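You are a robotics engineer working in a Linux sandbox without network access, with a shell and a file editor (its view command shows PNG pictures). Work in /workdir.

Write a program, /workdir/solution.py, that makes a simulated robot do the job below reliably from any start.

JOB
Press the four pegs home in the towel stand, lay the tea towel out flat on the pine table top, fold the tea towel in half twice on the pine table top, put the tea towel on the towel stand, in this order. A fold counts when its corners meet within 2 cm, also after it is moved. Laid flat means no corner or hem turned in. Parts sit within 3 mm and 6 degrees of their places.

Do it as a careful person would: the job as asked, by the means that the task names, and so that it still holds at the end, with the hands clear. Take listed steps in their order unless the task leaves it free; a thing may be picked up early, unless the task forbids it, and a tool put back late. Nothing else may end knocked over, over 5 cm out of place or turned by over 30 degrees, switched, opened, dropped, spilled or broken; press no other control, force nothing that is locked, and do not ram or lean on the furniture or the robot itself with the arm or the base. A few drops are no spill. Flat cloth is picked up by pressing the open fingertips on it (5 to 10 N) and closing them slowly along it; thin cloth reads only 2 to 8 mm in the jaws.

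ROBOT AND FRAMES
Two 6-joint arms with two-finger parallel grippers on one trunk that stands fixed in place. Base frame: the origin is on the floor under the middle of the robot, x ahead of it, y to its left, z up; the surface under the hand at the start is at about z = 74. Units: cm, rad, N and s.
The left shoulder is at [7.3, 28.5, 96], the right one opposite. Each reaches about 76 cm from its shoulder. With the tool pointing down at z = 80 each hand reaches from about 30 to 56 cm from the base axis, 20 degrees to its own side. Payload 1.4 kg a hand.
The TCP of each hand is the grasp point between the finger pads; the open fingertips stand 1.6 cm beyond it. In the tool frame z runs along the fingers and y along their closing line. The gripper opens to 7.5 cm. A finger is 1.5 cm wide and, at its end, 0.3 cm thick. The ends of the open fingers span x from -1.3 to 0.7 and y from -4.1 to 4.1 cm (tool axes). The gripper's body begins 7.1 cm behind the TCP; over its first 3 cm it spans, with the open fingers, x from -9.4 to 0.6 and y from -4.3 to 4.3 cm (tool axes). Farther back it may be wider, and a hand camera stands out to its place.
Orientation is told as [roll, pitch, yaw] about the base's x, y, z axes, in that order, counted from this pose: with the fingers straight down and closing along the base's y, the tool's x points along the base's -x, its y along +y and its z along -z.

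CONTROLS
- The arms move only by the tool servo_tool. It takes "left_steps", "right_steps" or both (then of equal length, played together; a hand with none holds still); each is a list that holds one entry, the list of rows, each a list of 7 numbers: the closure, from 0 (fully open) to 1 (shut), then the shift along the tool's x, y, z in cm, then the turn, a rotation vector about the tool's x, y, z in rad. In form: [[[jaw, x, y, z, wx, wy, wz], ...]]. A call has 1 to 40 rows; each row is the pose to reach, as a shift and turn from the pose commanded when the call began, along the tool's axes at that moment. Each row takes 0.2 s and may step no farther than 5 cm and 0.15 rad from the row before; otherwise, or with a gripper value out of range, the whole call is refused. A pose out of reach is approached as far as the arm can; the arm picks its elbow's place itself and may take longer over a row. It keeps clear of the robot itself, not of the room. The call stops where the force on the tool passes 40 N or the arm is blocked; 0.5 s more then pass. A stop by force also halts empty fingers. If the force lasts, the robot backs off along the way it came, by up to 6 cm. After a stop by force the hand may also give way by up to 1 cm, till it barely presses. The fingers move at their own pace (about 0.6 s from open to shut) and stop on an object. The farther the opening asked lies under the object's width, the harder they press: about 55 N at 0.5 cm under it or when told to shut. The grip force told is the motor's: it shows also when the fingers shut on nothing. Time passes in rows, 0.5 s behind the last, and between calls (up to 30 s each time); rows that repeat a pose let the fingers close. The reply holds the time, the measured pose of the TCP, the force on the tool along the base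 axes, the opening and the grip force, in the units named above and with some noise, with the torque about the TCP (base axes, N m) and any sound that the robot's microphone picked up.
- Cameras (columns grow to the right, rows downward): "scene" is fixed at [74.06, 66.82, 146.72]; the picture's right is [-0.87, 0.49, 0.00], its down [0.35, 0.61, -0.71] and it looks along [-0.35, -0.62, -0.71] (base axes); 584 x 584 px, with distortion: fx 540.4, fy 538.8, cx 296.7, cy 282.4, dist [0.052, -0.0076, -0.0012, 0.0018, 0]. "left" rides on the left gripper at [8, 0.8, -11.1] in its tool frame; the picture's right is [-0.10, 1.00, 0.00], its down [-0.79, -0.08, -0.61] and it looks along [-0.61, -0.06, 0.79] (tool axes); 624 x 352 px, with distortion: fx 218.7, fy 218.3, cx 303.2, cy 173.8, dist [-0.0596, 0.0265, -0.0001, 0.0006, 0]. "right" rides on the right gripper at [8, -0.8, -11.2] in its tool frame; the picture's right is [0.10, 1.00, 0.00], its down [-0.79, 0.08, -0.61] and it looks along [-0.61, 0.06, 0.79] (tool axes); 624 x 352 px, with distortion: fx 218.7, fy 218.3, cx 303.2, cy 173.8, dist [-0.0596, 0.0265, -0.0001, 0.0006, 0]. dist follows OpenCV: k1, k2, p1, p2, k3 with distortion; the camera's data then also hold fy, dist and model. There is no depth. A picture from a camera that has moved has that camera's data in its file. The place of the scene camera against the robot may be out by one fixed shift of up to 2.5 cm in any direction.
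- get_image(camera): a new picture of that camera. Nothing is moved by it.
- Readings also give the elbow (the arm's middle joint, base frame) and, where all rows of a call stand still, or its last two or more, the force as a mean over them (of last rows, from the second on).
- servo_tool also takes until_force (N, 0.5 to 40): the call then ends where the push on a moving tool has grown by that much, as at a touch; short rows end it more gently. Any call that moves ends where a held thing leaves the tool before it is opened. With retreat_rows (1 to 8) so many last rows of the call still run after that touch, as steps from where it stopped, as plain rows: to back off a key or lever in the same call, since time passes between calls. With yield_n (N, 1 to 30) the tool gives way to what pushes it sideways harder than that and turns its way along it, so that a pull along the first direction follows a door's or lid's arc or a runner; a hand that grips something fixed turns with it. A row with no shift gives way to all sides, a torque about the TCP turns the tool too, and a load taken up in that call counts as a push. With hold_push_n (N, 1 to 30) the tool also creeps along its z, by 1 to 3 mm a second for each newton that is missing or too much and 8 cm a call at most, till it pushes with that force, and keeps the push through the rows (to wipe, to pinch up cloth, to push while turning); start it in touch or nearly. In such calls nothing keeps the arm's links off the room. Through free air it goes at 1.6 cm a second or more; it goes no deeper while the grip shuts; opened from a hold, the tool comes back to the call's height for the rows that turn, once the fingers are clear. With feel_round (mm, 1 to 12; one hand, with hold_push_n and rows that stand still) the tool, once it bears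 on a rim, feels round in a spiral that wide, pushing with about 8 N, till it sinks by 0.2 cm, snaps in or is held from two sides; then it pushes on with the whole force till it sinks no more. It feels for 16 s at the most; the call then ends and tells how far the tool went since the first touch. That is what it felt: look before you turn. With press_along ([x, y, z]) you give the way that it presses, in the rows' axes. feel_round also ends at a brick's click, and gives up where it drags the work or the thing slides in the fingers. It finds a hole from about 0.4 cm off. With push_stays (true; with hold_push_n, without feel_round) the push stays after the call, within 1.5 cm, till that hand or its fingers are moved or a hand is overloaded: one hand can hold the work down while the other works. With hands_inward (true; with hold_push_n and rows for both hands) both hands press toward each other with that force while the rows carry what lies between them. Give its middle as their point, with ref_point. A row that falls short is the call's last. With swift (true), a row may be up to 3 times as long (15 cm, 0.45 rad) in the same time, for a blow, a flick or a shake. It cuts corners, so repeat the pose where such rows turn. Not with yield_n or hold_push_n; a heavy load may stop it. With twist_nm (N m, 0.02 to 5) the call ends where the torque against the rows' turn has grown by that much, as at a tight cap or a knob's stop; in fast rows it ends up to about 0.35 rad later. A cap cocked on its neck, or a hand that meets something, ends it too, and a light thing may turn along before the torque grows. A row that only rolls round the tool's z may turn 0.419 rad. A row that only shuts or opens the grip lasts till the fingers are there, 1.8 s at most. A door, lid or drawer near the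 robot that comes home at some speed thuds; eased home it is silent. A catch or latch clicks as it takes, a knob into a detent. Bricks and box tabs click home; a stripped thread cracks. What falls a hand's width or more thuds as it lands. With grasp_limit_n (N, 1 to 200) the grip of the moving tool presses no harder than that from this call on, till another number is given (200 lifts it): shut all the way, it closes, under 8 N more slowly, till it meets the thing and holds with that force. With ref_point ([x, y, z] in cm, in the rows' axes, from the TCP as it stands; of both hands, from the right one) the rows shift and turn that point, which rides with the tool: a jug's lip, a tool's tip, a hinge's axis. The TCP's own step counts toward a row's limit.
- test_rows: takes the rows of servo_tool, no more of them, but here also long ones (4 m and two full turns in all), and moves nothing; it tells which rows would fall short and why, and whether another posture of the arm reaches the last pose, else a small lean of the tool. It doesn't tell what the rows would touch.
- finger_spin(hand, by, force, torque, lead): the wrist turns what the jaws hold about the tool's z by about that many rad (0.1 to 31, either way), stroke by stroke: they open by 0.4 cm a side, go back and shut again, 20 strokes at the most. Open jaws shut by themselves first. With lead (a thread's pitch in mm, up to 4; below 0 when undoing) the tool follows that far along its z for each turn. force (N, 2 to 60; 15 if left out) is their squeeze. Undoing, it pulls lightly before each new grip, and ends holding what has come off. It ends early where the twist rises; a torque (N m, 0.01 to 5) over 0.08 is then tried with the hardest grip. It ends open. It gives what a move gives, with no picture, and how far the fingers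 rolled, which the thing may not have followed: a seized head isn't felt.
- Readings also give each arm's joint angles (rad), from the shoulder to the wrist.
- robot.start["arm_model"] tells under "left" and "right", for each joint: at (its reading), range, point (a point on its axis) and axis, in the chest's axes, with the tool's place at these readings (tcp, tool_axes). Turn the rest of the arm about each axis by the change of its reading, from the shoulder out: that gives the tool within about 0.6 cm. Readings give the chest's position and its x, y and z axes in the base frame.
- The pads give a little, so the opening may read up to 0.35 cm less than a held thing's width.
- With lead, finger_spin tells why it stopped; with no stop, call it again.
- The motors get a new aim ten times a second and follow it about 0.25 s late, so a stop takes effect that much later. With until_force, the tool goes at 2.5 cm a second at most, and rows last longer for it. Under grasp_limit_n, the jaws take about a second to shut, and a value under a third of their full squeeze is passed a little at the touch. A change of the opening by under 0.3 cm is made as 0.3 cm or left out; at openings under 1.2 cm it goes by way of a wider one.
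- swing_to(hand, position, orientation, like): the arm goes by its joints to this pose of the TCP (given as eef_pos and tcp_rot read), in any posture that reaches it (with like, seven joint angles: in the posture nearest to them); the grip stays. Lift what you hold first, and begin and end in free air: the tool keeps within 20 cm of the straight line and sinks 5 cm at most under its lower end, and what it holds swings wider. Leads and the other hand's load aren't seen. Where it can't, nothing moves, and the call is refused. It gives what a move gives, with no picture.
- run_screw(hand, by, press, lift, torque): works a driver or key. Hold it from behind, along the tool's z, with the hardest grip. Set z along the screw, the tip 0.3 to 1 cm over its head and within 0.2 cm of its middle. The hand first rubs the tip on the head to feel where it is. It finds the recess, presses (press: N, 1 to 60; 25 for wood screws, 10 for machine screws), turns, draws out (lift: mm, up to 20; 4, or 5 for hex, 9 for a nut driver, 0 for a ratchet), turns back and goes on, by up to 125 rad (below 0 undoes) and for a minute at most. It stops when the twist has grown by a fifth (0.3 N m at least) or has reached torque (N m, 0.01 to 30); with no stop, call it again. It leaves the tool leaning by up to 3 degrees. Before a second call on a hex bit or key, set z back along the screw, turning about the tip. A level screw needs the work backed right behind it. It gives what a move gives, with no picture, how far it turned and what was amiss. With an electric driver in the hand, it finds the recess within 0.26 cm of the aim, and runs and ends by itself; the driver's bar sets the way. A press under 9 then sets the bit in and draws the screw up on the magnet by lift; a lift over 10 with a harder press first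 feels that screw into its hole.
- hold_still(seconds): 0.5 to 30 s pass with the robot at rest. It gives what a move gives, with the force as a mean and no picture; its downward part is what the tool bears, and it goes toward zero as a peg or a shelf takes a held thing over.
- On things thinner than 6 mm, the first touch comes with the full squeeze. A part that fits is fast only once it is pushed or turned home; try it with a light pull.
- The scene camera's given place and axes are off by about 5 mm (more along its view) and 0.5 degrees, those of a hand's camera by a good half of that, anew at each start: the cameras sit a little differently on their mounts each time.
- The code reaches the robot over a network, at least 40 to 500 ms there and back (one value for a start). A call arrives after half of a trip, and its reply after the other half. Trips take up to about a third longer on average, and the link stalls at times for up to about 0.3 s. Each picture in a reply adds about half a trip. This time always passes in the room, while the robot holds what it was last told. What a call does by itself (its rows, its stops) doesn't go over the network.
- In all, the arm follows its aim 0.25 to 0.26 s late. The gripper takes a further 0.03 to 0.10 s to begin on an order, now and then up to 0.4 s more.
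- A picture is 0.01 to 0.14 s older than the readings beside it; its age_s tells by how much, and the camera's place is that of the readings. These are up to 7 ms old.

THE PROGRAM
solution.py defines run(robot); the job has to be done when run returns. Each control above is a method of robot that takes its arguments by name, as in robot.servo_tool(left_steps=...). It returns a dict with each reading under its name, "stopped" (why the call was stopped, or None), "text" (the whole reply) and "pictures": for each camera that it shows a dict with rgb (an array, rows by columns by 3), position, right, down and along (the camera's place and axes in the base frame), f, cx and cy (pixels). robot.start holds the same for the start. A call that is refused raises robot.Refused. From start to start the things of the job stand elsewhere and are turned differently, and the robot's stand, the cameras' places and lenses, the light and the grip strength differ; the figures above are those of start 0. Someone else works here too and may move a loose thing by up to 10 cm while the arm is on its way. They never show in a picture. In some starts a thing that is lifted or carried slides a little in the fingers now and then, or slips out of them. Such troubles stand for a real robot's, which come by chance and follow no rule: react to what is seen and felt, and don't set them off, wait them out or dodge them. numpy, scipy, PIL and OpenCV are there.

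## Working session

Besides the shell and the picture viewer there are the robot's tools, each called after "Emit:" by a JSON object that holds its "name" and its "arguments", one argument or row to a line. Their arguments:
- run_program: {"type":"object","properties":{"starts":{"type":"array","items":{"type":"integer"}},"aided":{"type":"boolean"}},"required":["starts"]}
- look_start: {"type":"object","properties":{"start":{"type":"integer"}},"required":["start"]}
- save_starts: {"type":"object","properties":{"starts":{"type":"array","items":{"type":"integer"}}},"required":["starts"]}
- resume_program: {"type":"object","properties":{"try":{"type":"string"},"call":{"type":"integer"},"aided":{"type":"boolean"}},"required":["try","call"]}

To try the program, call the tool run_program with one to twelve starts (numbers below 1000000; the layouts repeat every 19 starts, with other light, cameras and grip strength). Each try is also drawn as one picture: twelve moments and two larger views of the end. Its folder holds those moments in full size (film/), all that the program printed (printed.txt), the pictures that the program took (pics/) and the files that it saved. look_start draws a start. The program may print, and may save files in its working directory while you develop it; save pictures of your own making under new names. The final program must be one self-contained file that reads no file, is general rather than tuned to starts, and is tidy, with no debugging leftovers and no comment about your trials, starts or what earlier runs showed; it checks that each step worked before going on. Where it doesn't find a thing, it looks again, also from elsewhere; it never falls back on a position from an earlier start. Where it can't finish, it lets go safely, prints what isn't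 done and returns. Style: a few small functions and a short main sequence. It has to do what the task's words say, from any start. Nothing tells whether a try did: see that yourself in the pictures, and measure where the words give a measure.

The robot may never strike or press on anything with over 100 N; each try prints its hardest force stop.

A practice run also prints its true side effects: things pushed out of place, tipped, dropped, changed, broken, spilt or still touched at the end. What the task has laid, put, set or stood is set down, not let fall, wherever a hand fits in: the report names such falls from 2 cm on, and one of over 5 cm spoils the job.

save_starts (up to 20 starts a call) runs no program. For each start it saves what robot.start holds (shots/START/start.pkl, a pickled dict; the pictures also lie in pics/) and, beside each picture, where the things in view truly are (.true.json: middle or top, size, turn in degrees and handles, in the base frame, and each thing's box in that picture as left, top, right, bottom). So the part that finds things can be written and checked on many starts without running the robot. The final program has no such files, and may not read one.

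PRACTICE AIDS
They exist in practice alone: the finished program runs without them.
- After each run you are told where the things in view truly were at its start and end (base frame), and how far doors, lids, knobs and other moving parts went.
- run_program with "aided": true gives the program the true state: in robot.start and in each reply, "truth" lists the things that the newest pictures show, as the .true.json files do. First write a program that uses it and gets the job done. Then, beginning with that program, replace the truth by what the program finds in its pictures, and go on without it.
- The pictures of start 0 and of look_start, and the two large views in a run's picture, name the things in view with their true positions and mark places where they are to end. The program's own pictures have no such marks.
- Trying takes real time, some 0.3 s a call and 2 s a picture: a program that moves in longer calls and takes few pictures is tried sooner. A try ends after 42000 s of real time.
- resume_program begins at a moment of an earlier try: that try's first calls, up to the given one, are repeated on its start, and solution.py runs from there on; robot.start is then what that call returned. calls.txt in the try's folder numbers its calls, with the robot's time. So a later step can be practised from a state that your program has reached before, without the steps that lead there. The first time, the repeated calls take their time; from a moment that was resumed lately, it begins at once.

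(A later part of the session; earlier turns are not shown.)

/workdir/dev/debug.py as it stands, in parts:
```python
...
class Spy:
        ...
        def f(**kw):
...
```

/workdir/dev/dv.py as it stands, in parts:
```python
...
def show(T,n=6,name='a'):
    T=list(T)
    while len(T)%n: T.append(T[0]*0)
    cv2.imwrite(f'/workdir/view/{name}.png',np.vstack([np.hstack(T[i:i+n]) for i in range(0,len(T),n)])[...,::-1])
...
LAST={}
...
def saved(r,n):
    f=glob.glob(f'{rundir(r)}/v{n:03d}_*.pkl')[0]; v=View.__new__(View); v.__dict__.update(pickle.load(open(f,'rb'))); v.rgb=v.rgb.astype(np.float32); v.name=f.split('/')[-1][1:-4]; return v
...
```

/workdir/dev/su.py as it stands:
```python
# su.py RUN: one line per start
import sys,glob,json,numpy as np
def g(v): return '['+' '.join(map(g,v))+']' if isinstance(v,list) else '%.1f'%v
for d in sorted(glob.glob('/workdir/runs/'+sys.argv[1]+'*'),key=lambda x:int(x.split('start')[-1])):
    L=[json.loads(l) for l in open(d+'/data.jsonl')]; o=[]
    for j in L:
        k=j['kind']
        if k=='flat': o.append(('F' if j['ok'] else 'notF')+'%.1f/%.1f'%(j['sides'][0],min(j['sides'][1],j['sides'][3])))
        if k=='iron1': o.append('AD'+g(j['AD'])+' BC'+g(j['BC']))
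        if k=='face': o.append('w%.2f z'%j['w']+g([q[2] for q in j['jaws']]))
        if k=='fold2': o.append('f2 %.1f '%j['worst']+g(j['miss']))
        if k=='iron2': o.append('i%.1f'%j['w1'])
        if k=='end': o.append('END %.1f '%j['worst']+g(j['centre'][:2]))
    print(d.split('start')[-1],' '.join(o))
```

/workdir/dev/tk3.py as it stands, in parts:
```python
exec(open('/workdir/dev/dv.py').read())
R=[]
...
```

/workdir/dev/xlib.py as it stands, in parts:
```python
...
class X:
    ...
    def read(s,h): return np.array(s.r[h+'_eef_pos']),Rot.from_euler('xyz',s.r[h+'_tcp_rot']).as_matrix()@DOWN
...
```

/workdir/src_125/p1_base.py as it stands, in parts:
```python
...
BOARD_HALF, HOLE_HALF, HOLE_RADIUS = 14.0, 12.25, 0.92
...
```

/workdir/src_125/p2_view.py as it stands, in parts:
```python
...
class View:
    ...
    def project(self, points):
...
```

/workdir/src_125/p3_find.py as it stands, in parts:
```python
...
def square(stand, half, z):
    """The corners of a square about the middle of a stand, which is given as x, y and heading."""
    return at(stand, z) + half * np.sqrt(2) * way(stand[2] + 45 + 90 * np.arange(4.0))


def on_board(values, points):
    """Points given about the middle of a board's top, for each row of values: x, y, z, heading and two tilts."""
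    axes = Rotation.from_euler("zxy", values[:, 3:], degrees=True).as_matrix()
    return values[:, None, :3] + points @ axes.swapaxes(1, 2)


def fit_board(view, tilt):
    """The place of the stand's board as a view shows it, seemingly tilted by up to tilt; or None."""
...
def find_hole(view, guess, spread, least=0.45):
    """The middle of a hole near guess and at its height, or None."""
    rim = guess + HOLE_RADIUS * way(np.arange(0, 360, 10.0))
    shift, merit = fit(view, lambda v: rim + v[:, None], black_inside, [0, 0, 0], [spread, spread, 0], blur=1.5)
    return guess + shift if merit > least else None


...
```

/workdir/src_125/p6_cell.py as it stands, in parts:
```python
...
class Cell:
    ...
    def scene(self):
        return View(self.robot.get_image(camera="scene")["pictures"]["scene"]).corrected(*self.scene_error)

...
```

```bash
cd /workdir; python3 dev/su.py 126 | cut -c1-260; python3 dev/ad.py 126; cat runs/126_start220/log.txt | cut -c1-260; cat runs/126_start225/log.txt | cut -c1-220 | head -50
```

```text
216 w0.17 z[-1.8] w0.17 z[-1.6] F33.4/39.0 w0.17 z[-1.8] w0.17 z[-1.7] AD[-0.2 0.1 0.2] BC[0.2 0.5 0.3] w0.26 z[-2.5 -2.1] f2 0.9 [[0.2 0.7 0.3] [0.2 -0.1 -0.1] [-0.2 0.1 0.1] [0.4 0.5 0.2]] i0.9 w0.41 z[-2.3 -1.9 -2.4 -2.1] i1.2 END 1.2 [0.7 0.0]
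217 w0.20 z[-2.4] w0.18 z[-2.1] F33.3/39.5 w0.17 z[-1.5] w0.20 z[-2.2] AD[0.1 0.3 0.1] BC[0.1 0.5 0.3] w0.26 z[-2.5 -1.9] f2 1.1 [[0.5 -0.2 0.5] [0.3 -0.3 -0.1] [-0.3 0.3 0.1] [0.7 0.2 0.3]] i1.1 w0.42 z[-2.7 -1.9 -2.4 -2.1] i0.9 END 0.9 [0.6 0.5]
218 w0.19 z[-2.5] w0.17 z[-0.8] F33.4/39.7 w0.19 z[-2.3] w0.17 z[-1.6] AD[-0.1 -0.1 0.2] BC[0.7 -0.1 0.3] w0.26 z[-2.3 -1.7] f2 1.0 [[0.4 -0.7 0.3] [0.1 -0.0 -0.1] [-0.1 0.0 0.1] [0.1 0.3 0.2]] i1.1 w0.41 z[-2.3 -1.5 -1.8 -1.9] i1.1 END 1.1 [0.7 -0.3]
219 w0.17 z[-2.1] w0.20 z[-1.4] F33.3/39.2 w0.17 z[-1.5] w0.17 z[-1.8] AD[0.3 -0.7 0.2] BC[0.8 0.2 0.4] w0.26 z[-2.1 -2.2] f2 0.9 [[0.8 0.0 0.5] [0.1 0.0 -0.1] [-0.1 -0.0 0.1] [0.4 -0.1 0.2]] i1.0 w0.40 z[-2.0 -1.4 -2.2 -2.2] i0.6 END 0.6 [0.8 0.6]
220 
221 w0.17 z[-2.1] w0.19 z[-1.1] F33.4/39.2 w0.17 z[-1.7] w0.19 z[-2.1] AD[-0.6 -0.2 0.1] BC[0.3 -0.1 0.6] w0.24 z[-2.4 -1.6] f2 1.5 [[-0.4 -0.1 0.4] [0.1 -0.2 -0.1] [-0.1 0.2 0.1] [-0.3 1.2 0.2]] i1.7 w0.41 z[-2.6 -1.4 -1.6 -1.6] i1.9 END 1.9 [0.8 0.2]
222 w0.19 z[-2.3] w0.16 z[-1.3] F33.0/39.6 w0.16 z[-1.5] w0.19 z[-1.6] AD[0.3 0.2 0.1] BC[0.9 0.2 0.3] w0.26 z[-2.5 -1.9] f2 1.1 [[0.5 -0.3 0.4] [0.4 0.4 -0.1] [-0.4 -0.4 0.1] [0.6 -0.2 0.2]] i1.1 w0.35 z[-1.9 -0.7 -2.0 -1.6] i1.0 END 1.0 [1.7 0.0]
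223 w0.17 z[-1.7] w0.17 z[-1.5] F33.7/39.2 w0.15 z[-1.5] w0.17 z[-1.3] AD[-0.3 -0.3 0.1] BC[0.7 0.2 0.9] w0.25 z[-2.7 -2.5] AD[-0.1 -0.3 0.2] BC[0.7 0.2 0.8] w0.25 z[-3.2 -3.0] f2 1.1 [[0.5 -0.3 0.4] [-0.0 0.1 -0.1] [0.0 -0.1 0.1] [-0.1 0.5 0.3]] i1.1 w0.40 z[
224 w0.14 z[-1.5] w0.18 z[-1.7] F33.5/39.5 w0.16 z[-1.6] w0.18 z[-1.7] AD[-0.1 -0.9 0.5] BC[1.4 0.2 0.3] w0.25 z[-1.7 -2.1] f2 2.8 [[0.9 -0.7 0.4] [-0.0 1.4 0.0] [0.0 -1.4 0.0] [0.1 -0.5 0.2]] i2.7 w0.32 z[-2.2 1.4 -2.5 -2.5] i2.0 w0.35 z[-1.8 -0.4 -2.2 -2.2] 
225 
226 w0.18 z[-2.1] w0.14 z[-1.4] F33.0/39.3 w0.18 z[-1.7] w0.18 z[-1.6] AD[-0.3 -0.2 0.1] BC[0.3 -0.1 0.3] w0.25 z[-2.3 -1.8] f2 0.9 [[0.2 -0.2 0.3] [0.1 -0.2 -0.1] [-0.1 0.2 0.1] [0.1 0.6 0.2]] i0.9 w0.40 z[-2.2 -1.3 -1.6 -1.6] i1.0 END 1.0 [0.8 0.9]
227 w0.19 z[-2.0] w0.17 z[-1.1] F33.5/39.1 w0.17 z[-1.4] w0.19 z[-1.1] AD[0.1 -0.1 0.2] BC[1.5 0.5 0.6] w0.26 z[-2.5 -2.2] f2 1.2 [[0.8 0.0 0.6] [0.2 -0.1 -0.1] [-0.2 0.1 0.1] [0.8 0.0 0.3]] i1.1 w0.41 z[-1.9 -1.3 -2.1 -1.7] i1.4 END 1.4 [0.8 0.5]
D-A (fold2 along, left): after fold1 | before scoop | in jaws(-z,x) | at release | after | ironed | stack jaws | end      C-B: fold1 | f2 | ironed | end    AD-BC: f2 | ironed | end
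216  0.1  0.2 |  0.3  0.0 |  0.4  0.1 |  0.4  0.1 |  0.1 -0.2 |  0.1 -0.2 |  0.3 -0.1 |  0.1  0.0   #  0.5 -0.2 | -0.5  0.3 | -0.4  0.4 | -0.5  0.3   #  0.3  0.6 |  0.3  0.5 |  0.4  1.0 |
217  0.3 -0.1 |  0.3 -0.1 |  0.6  0.2 |  0.7  0.1 |  0.2  0.5 |  0.2  0.4 |  0.4  0.5 |  0.1  0.5   #  0.5 -0.1 | -0.7  0.5 | -0.7  0.5 | -0.7  0.4   #  0.6  0.0 |  0.6  0.1 |  0.5  0.1 |
218 -0.1  0.1 | -0.1  0.4 |  0.6  0.5 |  0.5  0.5 | -0.3  1.0 | -0.2  1.1 | -0.3  1.1 | -0.7  0.9   # -0.1 -0.7 | -0.2  0.0 | -0.2  0.1 | -0.0  0.1   #  0.3 -0.2 |  0.2 -0.2 |  0.3 -0.3 |
219 -0.7 -0.3 | -0.7  0.0 | -0.1 -0.0 | -0.1  0.1 | -0.4 -0.1 | -0.4 -0.1 | -0.1 -0.1 | -0.1 -0.2   #  0.2 -0.8 | -0.1 -0.0 | -0.2 -0.0 | -0.2 -0.1   #  0.6 -0.1 |  0.6 -0.0 |  0.3  0.1 |
221 -0.2  0.6 |  0.0  0.9 |  0.8  1.1 |  0.7  1.3 |  0.0  1.4 |  0.0  1.4 |  0.1  1.6 | -0.4  1.6   # -0.1 -0.3 | -0.1  0.4 | -0.1  0.5 | -0.1  0.3   # -0.4  0.6 | -0.5  0.7 | -0.5  0.8 |
222  0.2 -0.3 |  0.1  0.3 |  0.5  0.3 |  0.5  0.3 |  0.1  0.1 |  0.2  0.0 |  0.3  0.1 |  0.0  0.0   #  0.2 -0.9 | -0.8 -0.8 | -0.9 -0.7 | -0.3 -1.0   #  0.5 -0.3 |  0.5 -0.2 |  0.6 -0.2 |
223 -0.3  0.3 | -0.2  0.4 |  0.2  0.6 |  0.1  0.6 | -0.6  0.9 | -0.5  0.9 | -0.3  1.2 | -0.8  1.2   #  0.2 -0.7 |  0.0 -0.1 |  0.0 -0.1 |  0.0  0.2   #  0.2  0.1 |  0.2  0.1 |  0.6 -0.2 |
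224 -0.9  0.1 | -0.7  0.4 | -0.4  0.4 | -0.4  0.4 | -0.8  0.2 | -0.8  0.2 | -0.9  0.8 | -1.5 -0.4   #  0.2 -1.4 |  0.0 -2.8 | -0.1 -2.7 |  0.7 -1.8   #  0.5 -0.6 |  0.5 -0.7 |  0.8 -0.2 |
226 -0.2  0.3 | -0.1  0.4 |  0.5  0.4 |  0.5  0.5 | -0.1  0.8 |  0.1  0.9 |  0.2  0.9 | -0.2  0.9   # -0.1 -0.3 | -0.2  0.5 | -0.1  0.5 | -0.4  0.5   #  0.1  0.2 |  0.1  0.2 |  0.0  0.2 |
227 -0.1 -0.1 |  0.0  0.0 |  0.3 -0.0 |  0.2 -0.0 |  0.0  0.0 |  0.0  0.0 |  0.2  0.0 | -0.2  0.1   #  0.5 -1.5 | -0.5  0.2 | -0.4  0.2 | -0.5  0.0   #  0.8  0.0 |  0.8  0.0 |  1.1  0.1 |
  24.3 c18 p6 shifts [0.11, -0.04, -0.01, -0.09, 0.04, -0.01, -0.1, 0.09, 0.43, 0.06, -0.08, 0.42]
  24.3 c18 p6 calibration [51.5, 37.61, -10.04] [[-0.03, -0.18, -0.11], [-2.35, -3.16, -1.78], [0.48, 5.74, -2.64]] [0.31, -0.21, -1.78] 4.91 [4, 2, 2, 3, 3] [51.5, 37.4, 74.8]
  49.1 c36 p12 shifts [0.78, -0.82, -0.01, -2.2, 8.28, -2.91, -0.08, 0.1, 0.41, 0.08, -0.11, 0.42]
  49.1 c36 p12 calibration [51.53, 37.52, -10.28] [[-0.04, -0.18, -0.34], [-2.3, -3.2, -1.51], [4.45, -0.64, -27.94]] [0.55, -0.26, -1.79] 120.37 [4, 2, 2, 4, 3] [51.5, 37.4, 74.8]
  75.6 c54 p18 shifts [0.39, 0.03, 0.18, -0.1, -0.24, 0.21, -0.14, 0.15, 0.45, -0.03, 0.03, 0.46]
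  75.6 c54 p18 calibration [51.48, 37.64, -10.13] [[-0.02, -0.16, -0.19], [-2.25, -3.09, -1.72], [-0.54, 5.9, -1.63]] [0.38, -0.17, -1.76] 63.62 [4, 2, 2, 3, 4] [51.5, 37.4, 74.8]
  75.6 c54 p18 GAVE UP the cameras could not be matched to the stand
  28.7 c18 p6 shifts [0.08, 0.16, 0.16, -0.16, 0.17, 0.04, -0.05, -0.13, 0.02, 0.1, -0.16, 0.04]
  28.7 c18 p6 calibration [49.6, 39.11, 8.63] [[0.15, -0.39, -0.23], [1.05, -0.8, -1.09], [0.1, -2.13, -2.89]] [0.6, -0.92, -2.05] 4.31 [4, 4, 4, 4, 3] [49.5, 39.2, 74.8]
  40.4 c28 p10 peg seen 0.6 0.18 5 [true [36.6, -23.7, 77.4] tilt 0 inhand [0.0, 0.2, 5.6] tohole ]
  65.4 c44 p13 peg seen 1.61 -0.32 32 [true [40.4, -4.2, 77.0] tilt 0 inhand [2.6, 0.6, 4.2] tohole ]
  71.7 c49 p14 held [1.32, -0.0, 3.86] 32 [true [40.1, -4.1, 80.4] tilt 0 inhand [0.3, 0.4, 1.0] tohole ]
  86.7 c58 p17    fit [-0.08, -0.16, -0.44, -0.31, 1.0] 1.11
  86.7 c58 p17 peck [-0.07, -0.36, 0.0] foot [0.56, 0.41, -0.21] hole [0.49, 0.06, -0.21] land [-0.24, 0.05, -0.2] 1.63 [true [59.9, 53.5, 78.7] tilt 0 inhand [0.3, 0.1, 0.7] tohole [-0.22, -0.28]]
  91.6 c61 p18    fit [-0.05, -0.14, -0.16, -0.19, 0.94] 0.58
  91.6 c61 p18 peck [0.15, -0.15, 0.0] foot [0.38, 0.15, -0.21] hole [0.52, -0.0, -0.21] land [-0.34, 0.14, -0.2] 1.63 [true [59.7, 53.3, 78.7] tilt 0 inhand [0.3, 0.2, 0.7] tohole [-0.02, -0.08]]
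  95.5 c63 p18 press 13 0.01
  99.8 c66 p19    fit [-0.09, -0.12, -0.29, 0.21, 1.05] 0.9
  99.8 c66 p19 peck [-0.11, 0.19, 0.0] foot [0.59, -0.08, -0.25] hole [0.48, 0.11, -0.25] land [-0.25, -0.06, -0.24] 1.63 [true [59.9, 52.9, 78.7] tilt 0 inhand [0.3, 0.1, 0.7] tohole [-0.22, 0.32]]
 103.7 c68 p19 press 13 -0.05
 108.0 c71 p20    fit [-0.07, -0.08, -0.42, -0.13, 1.02] 0.99
 108.0 c71 p20 peck [-0.11, -0.18, 0.0] foot [0.67, 0.16, -0.24] hole [0.56, -0.02, -0.24] land [-0.22, 0.14, -0.23] 1.63 [true [59.9, 53.3, 78.7] tilt 1 inhand [0.3, 0.2, 0.7] tohole [-0.22, -0.08]]
 111.8 c73 p20 press 13 0.0
 122.7 c78 p20 RETRY the peg did not go into its hole
 137.6 c88 p22   changed [30.5, -11.0, 75.0] 2.06
 147.0 c94 p24   hypothesis 3.0 [28.34, -12.13, 77.0, -9.94] 0.33
 147.0 c94 p24   hypothesis 0.9 [29.83, -8.93, 74.9, 89.37] 0.33
 147.0 c94 p24 change [30.5, -11.0, 74.0] None (array([29.83, -8.93, 74.9 ]), array([0.01, 1.  , 0.  ])) [true [40.3, -3.8, 77.0] tilt 0 inhand [-4.0, 10.5, 6.2] tohole ]
 159.5 c99 p24 lifted 0.0 [-3.04, 0.0, 3.62] [true [40.3, -3.8, 77.0] tilt 0 inhand [1.5, 0.5, 6.0] tohole ]
 159.5 c99 p24 RETRY the peg is not in the fingers
 173.7 c109 p26   changed [30.5, -11.0, 75.0] 1.8
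 183.0 c115 p28   hypothesis 3.0 [29.93, -14.84, 77.0, -89.25] 0.35
 183.0 c115 p28   hypothesis 0.9 [29.85, -8.99, 74.9, 89.57] 0.33
 183.0 c115 p28 change [30.5, -11.0, 74.0] [29.93, -14.84, 74.0] None [true [40.3, -3.8, 77.0] tilt 0 inhand [-4.0, 10.7, 6.2] tohole ]
 191.7 c122 p31 peg seen 1.27 -2.1 32 [true [36.5, -28.9, 77.4] tilt 0 inhand [-10.0, 2.2, 11.4] tohole ]
 198.1 c127 p32 held [1.03, 0.05, 3.86] 32 [true [36.5, -28.9, 77.4] tilt 0 inhand [-11.4, 2.0, 11.5] tohole ]
 198.1 c127 p32 RETRY the peg is not in the fingers
 214.2 c137 p34   changed [30.5, -11.0, 75.0] 2.01
 223.6 c143 p36   hypothesis 3.0 [28.31, -12.34, 77.0, 10.15] 0.33
 223.6 c143 p36   hypothesis 0.9 [29.83, -8.78, 74.9, 89.38] 0.35
 223.6 c143 p36 change [30.5, -11.0, 74.0] None (array([29.83, -8.78, 74.9 ]), array([0.01, 1.  , 0.  ])) [true [40.3, -3.8, 77.0] tilt 0 inhand [-3.9, 10.6, 6.4] tohole ]
 237.4 c149 p36 lifted 0.0 [-3.17, 0.0, 3.75] [true [40.3, -3.8, 77.0] tilt 0 inhand [1.6, 0.5, 6.1] tohole ]
 237.4 c149 p36 RETRY the peg is not in the fingers
 251.5 c159 p38   changed [30.5, -11.0, 75.0] 2.11
 260.9 c165 p40   hypothesis 3.0 [28.33, -12.38, 77.0, -7.74] 0.33
 260.9 c165 p40   hypothesis 0.9 [29.85, -9.0, 74.9, 89.39] 0.33
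 260.9 c165 p40 change [30.5, -11.0, 74.0] None (array([29.85, -9.  , 74.9 ]), array([0.01, 1.  , 0.  ])) [true [40.3, -3.8, 77.0] tilt 0 inhand [-3.9, 10.5, 6.4] tohole ]
 273.4 c170 p40 lifted 0.0 [-2.88, 0.0, 3.55] [true [40.3, -3.8, 77.0] tilt 0 inhand [1.3, 0.5, 5.9] tohole ]
 273.4 c170 p40 RETRY the peg is not in the fingers
 287.5 c178 p40 GAVE UP a peg could not be brought into its hole
```

```bash
cd /workdir; cat src/p3_find.py src/p7_pegs.py
```

```text
# ---------------------------------------------------------------- finding the stand and the pegs

def square(stand, half, z):
    """The corners of a square about the middle of a stand, which is given as x, y and heading."""
    return at(stand, z) + half * np.sqrt(2) * way(stand[2] + 45 + 90 * np.arange(4.0))


def on_board(values, points):
    """Points given about the middle of a board's top, for each row of values: x, y, z, heading and two tilts."""
    axes = Rotation.from_euler("zxy", values[:, 3:], degrees=True).as_matrix()
    return values[:, None, :3] + points @ axes.swapaxes(1, 2)


def fit_board(view, tilt):
    """The place of the stand's board as a view shows it, seemingly tilted by up to tilt; or None."""
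    out = way(np.repeat(90 * np.arange(4.0), 14))
    rim = BOARD_HALF * out + np.tile(np.linspace(-1, 1, 14), 4)[:, None] * (BOARD_HALF - 0.7) * np.cross(UP, out)

    def outline(v):
        top = on_board(v, rim)
        facing = ((view.eye - top) * (on_board(v, rim + out) - top)).sum(-1) > 0
        return top - (BOARD - TABLE) * facing[..., None] * UP

    found, _ = fit(view, outline, browner_inside, [54, 32, BOARD, 0, 0, 0], [17, 24, 0, 47, 0, 0], blur=6, count=9000)
    for blur in (4, 2):
        found, merit = fit(view, outline, browner_inside, found, [2.5, 2.5, 3, 5, tilt, tilt], blur)
    return found if merit > 0.4 else None


def find_stand(view):
    """The stand's x, y and heading, or None."""
    found = fit_board(view, 0)
    return None if found is None else np.r_[view.slide(found[:3], BOARD)[:2], found[3]]


def find_hole(view, guess, spread, least=0.45):
    """The middle of a hole near guess and at its height, or None."""
    rim = guess + HOLE_RADIUS * way(np.arange(0, 360, 10.0))
    shift, merit = fit(view, lambda v: rim + v[:, None], black_inside, [0, 0, 0], [spread, spread, 0], blur=1.5)
    return guess + shift if merit > least else None


def peg_outline(eye, middles, axes):
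    """Outlines of pegs with these middles and directions."""
    axes = np.broadcast_to(unit(axes), middles.shape)
    side = PEG_RADIUS * unit(np.cross(axes, eye - middles))
    near, half = np.cross(side, axes), PEG_LENGTH / 2 - 0.05
    level = ((eye - middles) * axes).sum(1)[:, None]
    angles = np.linspace(0.25, np.pi - 0.25, 9)[:, None, None]
    run = np.linspace(0.4 - half, half - 0.4, 11)[:, None, None]
    parts = []
    for end in (1, -1):
        bulge = end * np.sign(level + end * half) * near
        parts += [end * (side * np.cos(angles) - half * axes) + bulge * np.sin(angles), end * (run * axes - side)]
    return middles[:, None] + np.concatenate(parts).swapaxes(0, 1)


def peg_edge(inside, outside):
    """An edge with bare wood inside it."""
    warmth = (inside[..., 0] - inside[..., 2]) / (inside.sum(-1) + 0.1)
    return any_edge(inside, outside) * np.clip(warmth / 0.06, 0, 1) * not_red(inside)


def find_standing_peg(view, foot, spread, count=3000, least=0.3):
    """The foot of an upright peg within spread of foot and at its height, or None."""
    def outline(v):
        return peg_outline(view.eye, v, UP)

    rise = PEG_LENGTH / 2 * UP
    middle, _ = fit(view, outline, peg_edge, foot + rise, at(spread * np.ones(2), 0), count=count)
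    middle, merit = fit(view, outline, peg_edge, middle, [0.6, 0.6, 0.6], blur=1.2, count=1000)
    return at(middle, foot[2]) if merit > least else None


def find_changes(view, before, count):
    """The places in the left arm's part of the table where a view differs most from an earlier one."""
    grid = np.array([[(x, y, TABLE + 1) for x in np.arange(30.5, 66, 0.4)] for y in np.arange(-11, 56, 0.4)])
    change = np.nan_to_num(sample(np.log((view.rgb + 30) / (before.rgb + 30)), view.project(grid)))
    change = cv2.GaussianBlur(norm(cv2.GaussianBlur(change - np.median(change, (0, 1)), (0, 0), 1)), (0, 0), 3)
    for _ in range(count):
        place = grid.reshape(-1, 3)[change.argmax()]
        log('  changed', place, change.max())
        if change.max() > 0.2:
            yield place
        change[norm(grid - place) < 6] = 0


def lit_peg_edge(inside, outside):
    """A peg's edge, counting less if it may as well be the edge of its shadow."""
    return peg_edge(inside, outside) * np.where(inside.sum(-1) > outside.sum(-1), 1.2, 0.55)


def find_stray_peg(views, place):
    """A peg near place that the views agree on: the foot of a standing one, the middle and way of a lying one."""
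    def sighted(height, direction, merit):
        def score(v, blur):
            return np.mean([edge_merit(view, peg_outline(view.eye, v[:, :3], direction(v[:, 3])), merit, blur)
                            for view in views], (0, 2))

        found, best = search(score, [*(place + height * UP), 0], [4.5, 4.5, 0, 90], 2.0, 20000)
        log('  hypothesis', height, found, best)
        return best, found[:3], direction(found[3])

    standing, lying = sighted(PEG_LENGTH / 2, lambda _: UP, peg_edge), sighted(PEG_RADIUS, way, lit_peg_edge)
    return (at(standing[1], place[2]) if standing[0] > max(lying[0], 0.22) else None,
            lying[1:] if lying[0] > max(standing[0], 0.22) else None)


def find_foot(view, foot):
    """Where the foot of the upright peg in the fingers shows, near the given place; that place if it doesn't."""
    rim = np.roll(peg_outline(view.eye, (foot + PEG_LENGTH / 2 * UP)[None], UP)[0], 2, axis=0)[:13]
    shift, merit = fit(view, lambda v: rim + v[:, None], any_edge, [0, 0, 0], [0.7, 0.7, 0], blur=1.5, count=1000)
    return foot + shift if merit > 0.2 else foot


def find_miss(view, foot, hole):
    """The way from a peg's foot on the board to the hole under it, by the black crescent beside the foot."""
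    away = unit(at(foot - view.eye, 0))
    axes, patch = np.array([away, np.cross(UP, away)]), np.float32([[3, 3], [3, -3], [-3, -3], [-3, 3]])
    corners = view.project(foot + patch @ axes).astype(np.float32)
    grid = np.stack(np.meshgrid(*map(np.arange, corners.min(0).round(), corners.max(0))), -1).astype(np.float32)
    u, v = np.moveaxis(cv2.perspectiveTransform(grid, cv2.getPerspectiveTransform(corners, patch)), -1, 0).astype(float)
    guess, distance = axes @ (hole - foot), away @ (foot - view.eye)
    used = ((np.hypot(u - guess[0], v - guess[1]) < 1.45) | (np.hypot(u, v) < 1.3)) & (u < 0.7)
    grey = sample(view.rgb.mean(2), grid)[used]
    grey, shade = grey / np.median(grey), np.exp(-(v / 0.7) ** 2)

    def drawn(edge, blur):
        return cv2.GaussianBlur(np.clip(0.5 - edge / (np.hypot(*np.gradient(edge)) + 1e-6), 0, 1), (0, 0), blur)

    def misfit(x):
        du, dv = u - x[0], v - x[1]
        peg_rim = np.hypot(np.minimum(du, 0), dv) - PEG_RADIUS * (1 + np.maximum(du, 0) / distance)
        peg = drawn(peg_rim, x[4])
        board = 1 - drawn(np.minimum(peg_rim, np.hypot(du - x[2], dv - x[3]) - HOLE_RADIUS), x[4])
        tones = [peg * k for k in (1, v, v * v, shade)] + [board * k for k in (1, u, v, v * v, shade, u * shade)]
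        tones, rest = np.stack(tones, -1)[used], grey - 0.13 * (1 - board - peg)[used]
        return np.r_[tones @ np.linalg.lstsq(tones, rest, rcond=None)[0] - rest, 2 * x[:2], 2 * (x[4] - 0.8)]

    bounds = [-1, -1, -3, -3, 0.4], [1, 1, 3, 3, 1.5]
    best = min((least_squares(misfit, [0, 0, *np.clip(start, -2, 2), 0.8], bounds=bounds, loss="soft_l1", f_scale=0.1,
                              x_scale=0.1, max_nfev=25) for start in (guess, [-0.3, 0.3], [-0.3, -0.3])),
               key=lambda result: result.cost)
    chamfer = 0.17 * min(distance / (view.eye - foot)[2], 1.6)
    log('   fit', best.x, best.cost)
    return (best.x[2:4] + [chamfer, 0]) @ axes


# ---------------------------------------------------------------- the pegs

GRIP_HEIGHT = 4.0  # over a peg's foot
RELAY = np.array([40.0, -4.0, TABLE])  # a place that both hands reach


def holds_peg(arm):
    return arm.jaw == 1 and 1.4 < arm.width() < 2.1


def check_peg(arm):
    if not holds_peg(arm):
        raise Trouble("the peg is not in the fingers")


def over_peg(arm, foot, height, tilt):
    """The pose that puts the middle of the pads on the upright through foot, so high above it."""
    point, turn = arm.outward(foot + height * UP, tilt)
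    return point + 0.45 * turn[:, 0], turn


def take_standing_peg(arm, foot, tilt, trust=0.75):
    """Grips an upright peg, with so much trust in the range given against the range seen."""
    feet, out = [foot], unit(at(foot - arm.root, 0))
    for height, spread in ((11.5, 2.6), (8.0, 1.0)):
        arm.move(over_peg(arm, feet[-1], height, tilt), jaw=0.5)
        feet.append(find_standing_peg(arm.look(), feet[-1], spread, least=0.18))
        if feet[-1] is None:
            raise Trouble("the peg is no longer where it was")
    expected, median = feet[0], np.median(feet, axis=0)
    foot = feet[-1] if norm(feet[-1] - median) < 0.6 else median
    log('peg seen', (foot - expected) @ out, (foot - expected) @ np.cross(UP, out), tilt, pegs_near(arm))
    if norm(foot - expected) < 2.8:
        foot = foot + trust * ((expected - foot) @ out) * out
    point, turn = over_peg(arm, foot, GRIP_HEIGHT, tilt)
    arm.move((point, turn), step=2)
    settle({arm: point + FINGER * turn[:, 2]}, (1, 1, 0), steps=2)
    arm.grip(1.0)
    point, turn = arm.pose()
    arm.peg = (turn.T @ (foot - point)) * [1, 0, 1], arm.outward(RELAY, tilt)[1]


def carrying(arm, drop, foot, tilt):
    """The pose that brings the held peg's foot, at drop in the tool's axes, to this place."""
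    check_peg(arm)
    turn = arm.outward(foot, tilt)[1]
    return foot - turn @ drop, turn


def stand_peg(arm):
    """Stands the held peg between the two hands."""
    check_peg(arm)
    drop, turn = arm.peg
    arm.move((RELAY + 3 * UP - turn @ drop, turn), step=2.5)
    arm.move((RELAY - 0.7 * UP - turn @ drop, turn), step=1)
    arm.grip(0.5)
    arm.shift(8 * UP, step=2)


def peg_in_tray(arm):
    """Looks down from one place after the other until it sees a peg. Gives its foot."""
    for place in ([41, -24], [41, -35], [45, -29], [42, -15]):
        arm.move(arm.outward(at(place, 92), -4), jaw=0.5)
        foot = find_standing_peg(arm.look(), at(place, TRAY_FLOOR), np.array([7.5, 10]), count=12000, least=0.62)
        if foot is not None:
            return foot
    raise Trouble("no peg is to be seen")


def fetch_peg(cell):
    """The right hand brings a peg from the tray to the left one. Gives its foot."""
    arm = cell.right
    take_standing_peg(arm, peg_in_tray(arm), 5, trust=0)
    arm.shift(7 * UP, step=2)
    arm.move((at(RELAY, arm.goal()[0][2]), arm.peg[1]), step=2.5)
    stand_peg(arm)
    cell.park(arm)
    return RELAY


def stand_up(arm, middle, along):
    """Takes a lying peg near one end with leaning fingers, and leans them the other way to stand it up."""
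    facing = heading(along if along @ (middle - arm.root) > 0 else -along)
    tip = middle - 0.75 * way(facing) - 0.45 * UP
    turn = arm.placed(tip + 3 * UP, lean(facing, 38) @ hand(facing), margins=[1.5])[1]
    arm.move(arm.placed(tip + 9 * UP, turn), tip_at(tip + 2 * UP, turn), jaw=0.25, step=2.5)
    settle({arm: tip}, (1, 1, 0))
    point = at(arm.goal()[0], tip_at(tip, turn)[0][2] - 0.2)
    arm.move(arm.pressing(point, turn, 3), step=1)
    arm.grip(1.0)
    (point, turn), sideways = arm.pose(), heading(RELAY - arm.root) + 115
    foot = middle + (PEG_LENGTH / 2 - 0.4) * way(facing)
    upright = rot(UP * np.radians(sideways - facing)) @ lean(facing, -90) @ turn
    arm.peg = (turn.T @ (foot - point)) * [1, 0, 1], upright
    arm.move(arm.placed(arm.tip() + 7 * UP, turn), arm.outward(RELAY + 9 * UP, 15), step=2.5)
    log('lifted', arm.width(), arm.peg[0], pegs_near(arm))
    stand_peg(arm)


def recover_peg(cell, before, hole):
    """Looks for a peg that got away where the scene has changed, and stands it up. Gives its foot, or None."""
    arm, view, holes = cell.left, cell.scene(), square(cell.locate_stand(), HOLE_HALF, BOARD)
    for place in find_changes(view, before, 3):
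        on_stand = cv2.pointPolygonTest(np.float32(holes[:, :2]), tuple(place[:2]), True) > HOLE_HALF - BOARD_HALF
        place, facing, views = at(place, BOARD if on_stand else TABLE), heading(place - arm.root), []
        for veer in (25, -25):
            arm.move(arm.placed(place + 8 * UP - 10 * way(facing + veer), hand(facing + veer)), jaw=0.0)
            views.append(arm.look())
        standing, lying = find_stray_peg(views, place)
        log('change', place, standing, lying, pegs_near(arm))
        if lying is not None:
            cell.right.make_way()
            stand_up(arm, *lying)
            cell.park(arm, cell.right)
            return RELAY
        if standing is not None and norm(np.delete(holes, hole, 0) - standing).min() > 3:
            return standing
    cell.park(arm)
    return None


def held_foot(arm, drop):
    point, turn = arm.pose()
    return point + turn @ drop


def touch_down(arm, point, turn):
    """Comes down on point always by the same way, so that friction and play in the joints leave the same error."""
    out, aside = unit(at(point - arm.root, 0)), turn[:, 1]
    arm.move((at(arm.goal()[0], point[2] + 2.4), turn), (point + 2.6 * UP - 1.5 * out + 1.3 * aside, turn),
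             (point + 1.3 * UP, turn), (point + 0.6 * UP, turn), (point - 0.1 * UP, turn),
             arm.pressing(point - 0.3 * UP, turn, 3.0), step=1.6)


def press_home(arm, turn, level):
    """Tries the peg with a light push and, if it sinks under level, presses until it snaps. Tells whether it is in."""
    start, arm.sounds = arm.pose()[0], ""
    for force in (13, 22, 31):
        with contextlib.suppress(Trouble):
            arm.move(arm.pressing(start - 0.5 * UP, turn, force), step=2.5, rest=2, patience=0)
        arm.move(arm.pressing(at(start, level - 0.8), turn, 1.0), step=3)
        log("press", force, arm.pose()[0][2] - level)
        if "snap" in arm.sounds or arm.pose()[0][2] > level - 0.35:
            break
    return "snap" in arm.sounds or arm.pose()[0][2] < level - 0.35


def work_peg_in(arm, drop, hole, tilt):
    """Sets the held peg a little beyond the hole, sees the miss, and corrects it until the peg goes home."""
    level, first, aims, presses, out = 0, hole, [], 0, unit(at(hole - arm.root, 0))
    point, turn = carrying(arm, drop, hole + 0.9 * out, tilt)
    for _ in range(10):
        touch_down(arm, point, turn)
        foot, height = held_foot(arm, drop), arm.pose()[0][2]
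        miss = find_miss(arm.look(), foot, at(hole, foot[2]))
        level, hole = max(level, height), foot + miss
        log("peck", miss, 'foot', foot - first, 'hole', hole - first, 'land', arm.pose()[0] - point, arm.width(), pegs_near(arm))
        if holds_peg(arm) and (height < level - 0.15 or norm(miss) < 0.22):
            presses += 1
            if press_home(arm, turn, level):
                return True
        if presses == 3 or not holds_peg(arm):
            break
        if norm((hole - first)[:2]) > 1.3:
            hole, miss = first, at(first - foot, 0) + 0.5 * out
        hidden_behind_peg = miss @ out > 0.07
        aims.append(point + miss + 0.15 * hidden_behind_peg * out)
        point = np.mean(aims[-2:], axis=0)
    return False


def release_peg(arm, hole, tilt, above):
    """Lets go of a peg in its hole. If it hasn't snapped home, takes it anew and presses again."""
    for regrips_left in (2, 1, 0):
        arm.grip(0.5)
        arm.move((arm.goal()[0] + 3 * UP - unit(at(hole - arm.root, 0)), above[1]), above, step=2)
        if "snap" in arm.sounds:
            return
        if regrips_left:
            log('REGRIP')
            take_standing_peg(arm, hole - 0.6 * UP, tilt)
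            press_home(arm, arm.goal()[1], arm.pose()[0][2] + 0.5)
    print("A peg is pressed into its hole but was not heard to snap home.")


def insert_peg(arm, foot, hole):
    """Takes the peg that stands at foot and presses it home; stands it down again if it doesn't go in."""
    tilt = arm.least_tilt(hole + (GRIP_HEIGHT + 2.5) * UP, 10)
    take_standing_peg(arm, foot, tilt)
    arm.shift(4 * UP, step=2)
    point, turn = arm.pose()
    drop = turn.T @ (find_foot(arm.look(), held_foot(arm, arm.peg[0])) - point)
    log("held", drop, tilt, pegs_near(arm))
    short = hole - (tilt - 10) / 12 * unit(at(hole - arm.root, 0))
    above = carrying(arm, drop, short + 5.5 * UP, tilt)
    arm.move(carrying(arm, drop, short + 2.5 * UP + 5 * unit(at(RELAY - hole, 0)), tilt), above, step=2.5)
    hole = find_hole(arm.look(), hole, 2.5)
    if hole is not None:
        arm.move(carrying(arm, drop, hole + 2.5 * UP, tilt))
        hole = find_hole(arm.look(), hole, 1.2)
    if hole is None or not work_peg_in(arm, drop, hole, tilt):
        arm.move((at(arm.goal()[0], above[0][2]), arm.goal()[1]), carrying(arm, drop, RELAY + 7 * UP, tilt))
        stand_peg(arm)
        raise Trouble("the peg did not go into its hole")
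    release_peg(arm, hole, tilt, above)
    log('DONE', pegs_near(arm))


def press_pegs(cell):
    """The right hand brings each peg from the tray to the left one, which fills the farthest hole first."""
    for hole in np.argsort(-norm(square(cell.stand, HOLE_HALF, BOARD) - RELAY)):
        before = cell.scene()
        for attempt in range(5):
            try:
                foot = recover_peg(cell, before, hole) if attempt else None
                foot = fetch_peg(cell) if foot is None else foot
                insert_peg(cell.left, foot, square(cell.locate_stand(), HOLE_HALF, BOARD)[hole])
                cell.park(cell.left)
                break
            except Trouble as trouble:
                log('RETRY', trouble)
                print(f"Trying a peg again: {trouble}.")
                stand_back(cell)
        else:
            raise Trouble("a peg could not be brought into its hole")
```

```bash
cd /workdir; cat > /tmp/v.py <<'EOF'
exec(open('/workdir/dev/dv.py').read())
T=[]
for n in (2,3,8,9,14,15):
    v=saved('126_start220',n); im=v.rgb.astype(np.uint8).copy(); im[v.hidden>0]//=2
    b=fit_board(v,8); print(n,b,LAST['m'])
    if b is not None:
        for p in v.project(LAST['o']): cv2.circle(im,tuple(np.round(p).astype(int).tolist()),1,(0,255,0),-1)
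        for g in on_board(b[None], square([0, 0, 0], HOLE_HALF, 0))[0]:
            h=find_hole(v,g,1.6,least=-1); print('   ',g,h-g,round(LAST['m'],2)); cv2.circle(im,tuple(np.round(v.project(h)).astype(int).tolist()),6,(255,0,0),1)
    cv2.putText(im,v.name,(3,13),0,0.42,(0,90,255),1,cv2.LINE_AA); T.append(im)
show(T,2)
EOF
python3 /tmp/v.py
```

```text
2 [ 52.8   42.91  80.21 -14.01   7.17  -6.85] 0.48835860322676666
    [67.41 51.76 83.09] [-0.19 -1.6   0.  ] 0.12
    [43.72 57.64 80.99] [-0.37 -0.47  0.  ] 0.75
    [38.19 34.05 77.33] [0.4  0.28 0.  ] 0.93
    [61.88 28.17 79.44] [ 1.11 -1.01  0.  ] 0.91
3 [ 51.79  45.41  77.8  -13.96   7.27  -4.46] 0.6369081446657953
    [66.5  54.27 80.08] [1.6 1.6 0. ] 0.22
    [42.74 60.14 78.98] [0.53 1.6  0.  ] 0.41
    [37.08 36.55 75.52] [0.39 0.42 0.  ] 0.94
    [60.84 30.69 76.62] [ 0.68 -1.6   0.  ] 0.03
8 [ 52.56  44.85  79.01 -11.97   8.15  -2.12] 0.5318026773144044
    [67.03 54.2  80.88] [-0.54 -0.62  0.  ] 0.0
    [43.05 59.23 80.72] [1.04 0.04 0.  ] 0.65
    [38.1  35.5  77.13] [ 1.09 -0.3   0.  ] 0.95
    [62.08 30.48 77.3 ] [-1.59 -1.6   0.  ] 0.03
9 [62.61 49.93 75.57 -7.72 12.56  1.02] 0.5092631657905586
    [76.43 60.17 77.6 ] [1.27 1.32 0.  ] 0.0
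    [52.17 63.39 78.75] [1.59 1.6  0.  ] 0.25
    [48.78 39.69 73.53] [-1.58 -1.6   0.  ] 0.0
    [73.04 36.48 72.38] [0.13 1.6  0.  ] 0.62
14 [55.84 43.9  78.31 -9.39  7.83 -2.17] 0.6279825165334193
    [69.86 53.89 80.22] [0.22 0.85 0.  ] 0.43
    [45.68 57.85 79.84] [-1.45 -0.77  0.  ] 0.0
    [41.81 33.91 76.4 ] [-1.6 -1.6  0. ] 0.04
    [65.99 29.95 76.77] [-0.31  0.1   0.  ] 0.92
15 [ 63.3   61.    73.18 -11.88   4.42  -1.58] 0.5227289552304466
    [77.78 70.44 74.31] [-0.44  1.6   0.  ] 0.41
    [53.8  75.47 74.04] [0.64 0.62 0.  ] 0.3
    [48.82 51.56 72.05] [-0.86 -0.14  0.  ] 0.0
    [72.79 46.53 72.32] [1.14 1.6  0.  ] 0.0
```

View /workdir/view/a.png

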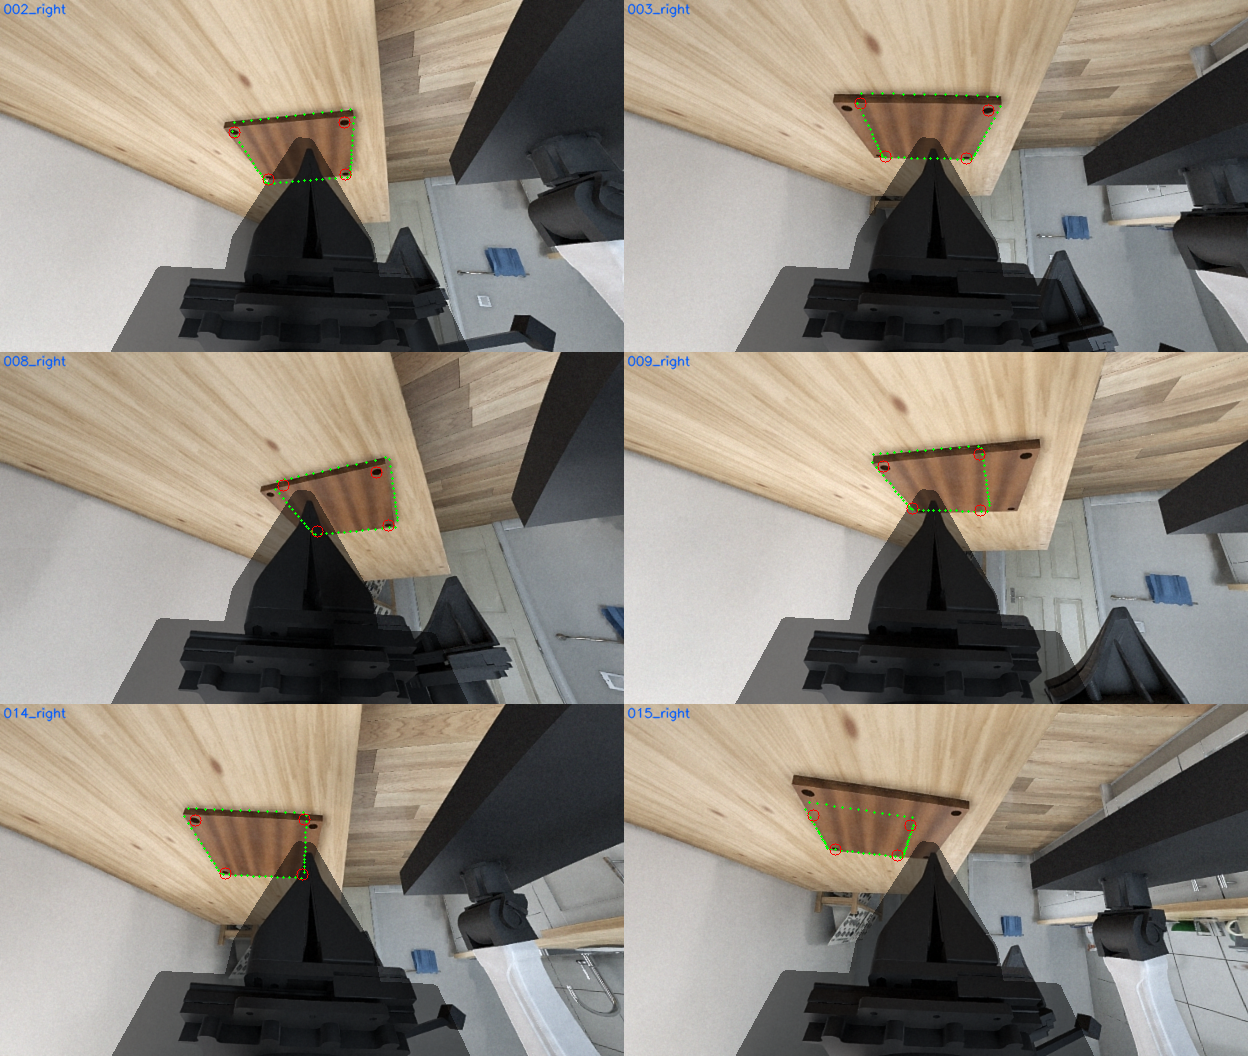

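```bash
cd /workdir; ls runs/126_start225/*.pkl | sed 's/.*\///' | tr '\n' ' '; cat > /tmp/v.py <<'EOF'
exec(open('/workdir/dev/dv.py').read())
r='126_start225'; T=[]
ns=[int(f.split('/')[-1][1:4]) for f in sorted(glob.glob(f'/workdir/runs/{r}/v*scene.pkl'))]; print(ns)
for n in (7,21):
    v=saved(r,n); im=v.rgb.astype(np.uint8).copy(); cv2.circle(im,tuple(np.round(v.project(np.array([30.5,-11,75]))).astype(int).tolist()),6,(255,0,0),1); cv2.circle(im,tuple(np.round(v.project(np.array([40.3,-3.8,75]))).astype(int).tolist()),12,(0,255,0),1); T.append(im)
show(T,2)
EOF
python3 /tmp/v.py
```

```text
v001_scene.pkl v002_right.pkl v003_right.pkl v004_left.pkl v005_left.pkl v006_scene.pkl v007_scene.pkl v008_right.pkl v009_right.pkl v010_right.pkl v011_scene.pkl v012_left.pkl v013_left.pkl v014_left.pkl v015_left.pkl v016_left.pkl v017_left.pkl v018_left.pkl v019_left.pkl v020_left.pkl v021_scene.pkl v022_scene.pkl v023_left.pkl v024_left.pkl v025_scene.pkl v026_scene.pkl v027_left.pkl v028_left.pkl v029_scene.pkl v030_left.pkl v031_left.pkl v032_left.pkl v033_scene.pkl v034_scene.pkl v035_left.pkl v036_left.pkl v037_scene.pkl v038_scene.pkl v039_left.pkl v040_left.pkl [1, 6, 7, 11, 21, 22, 25, 26, 29, 33, 34, 37, 38]
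```

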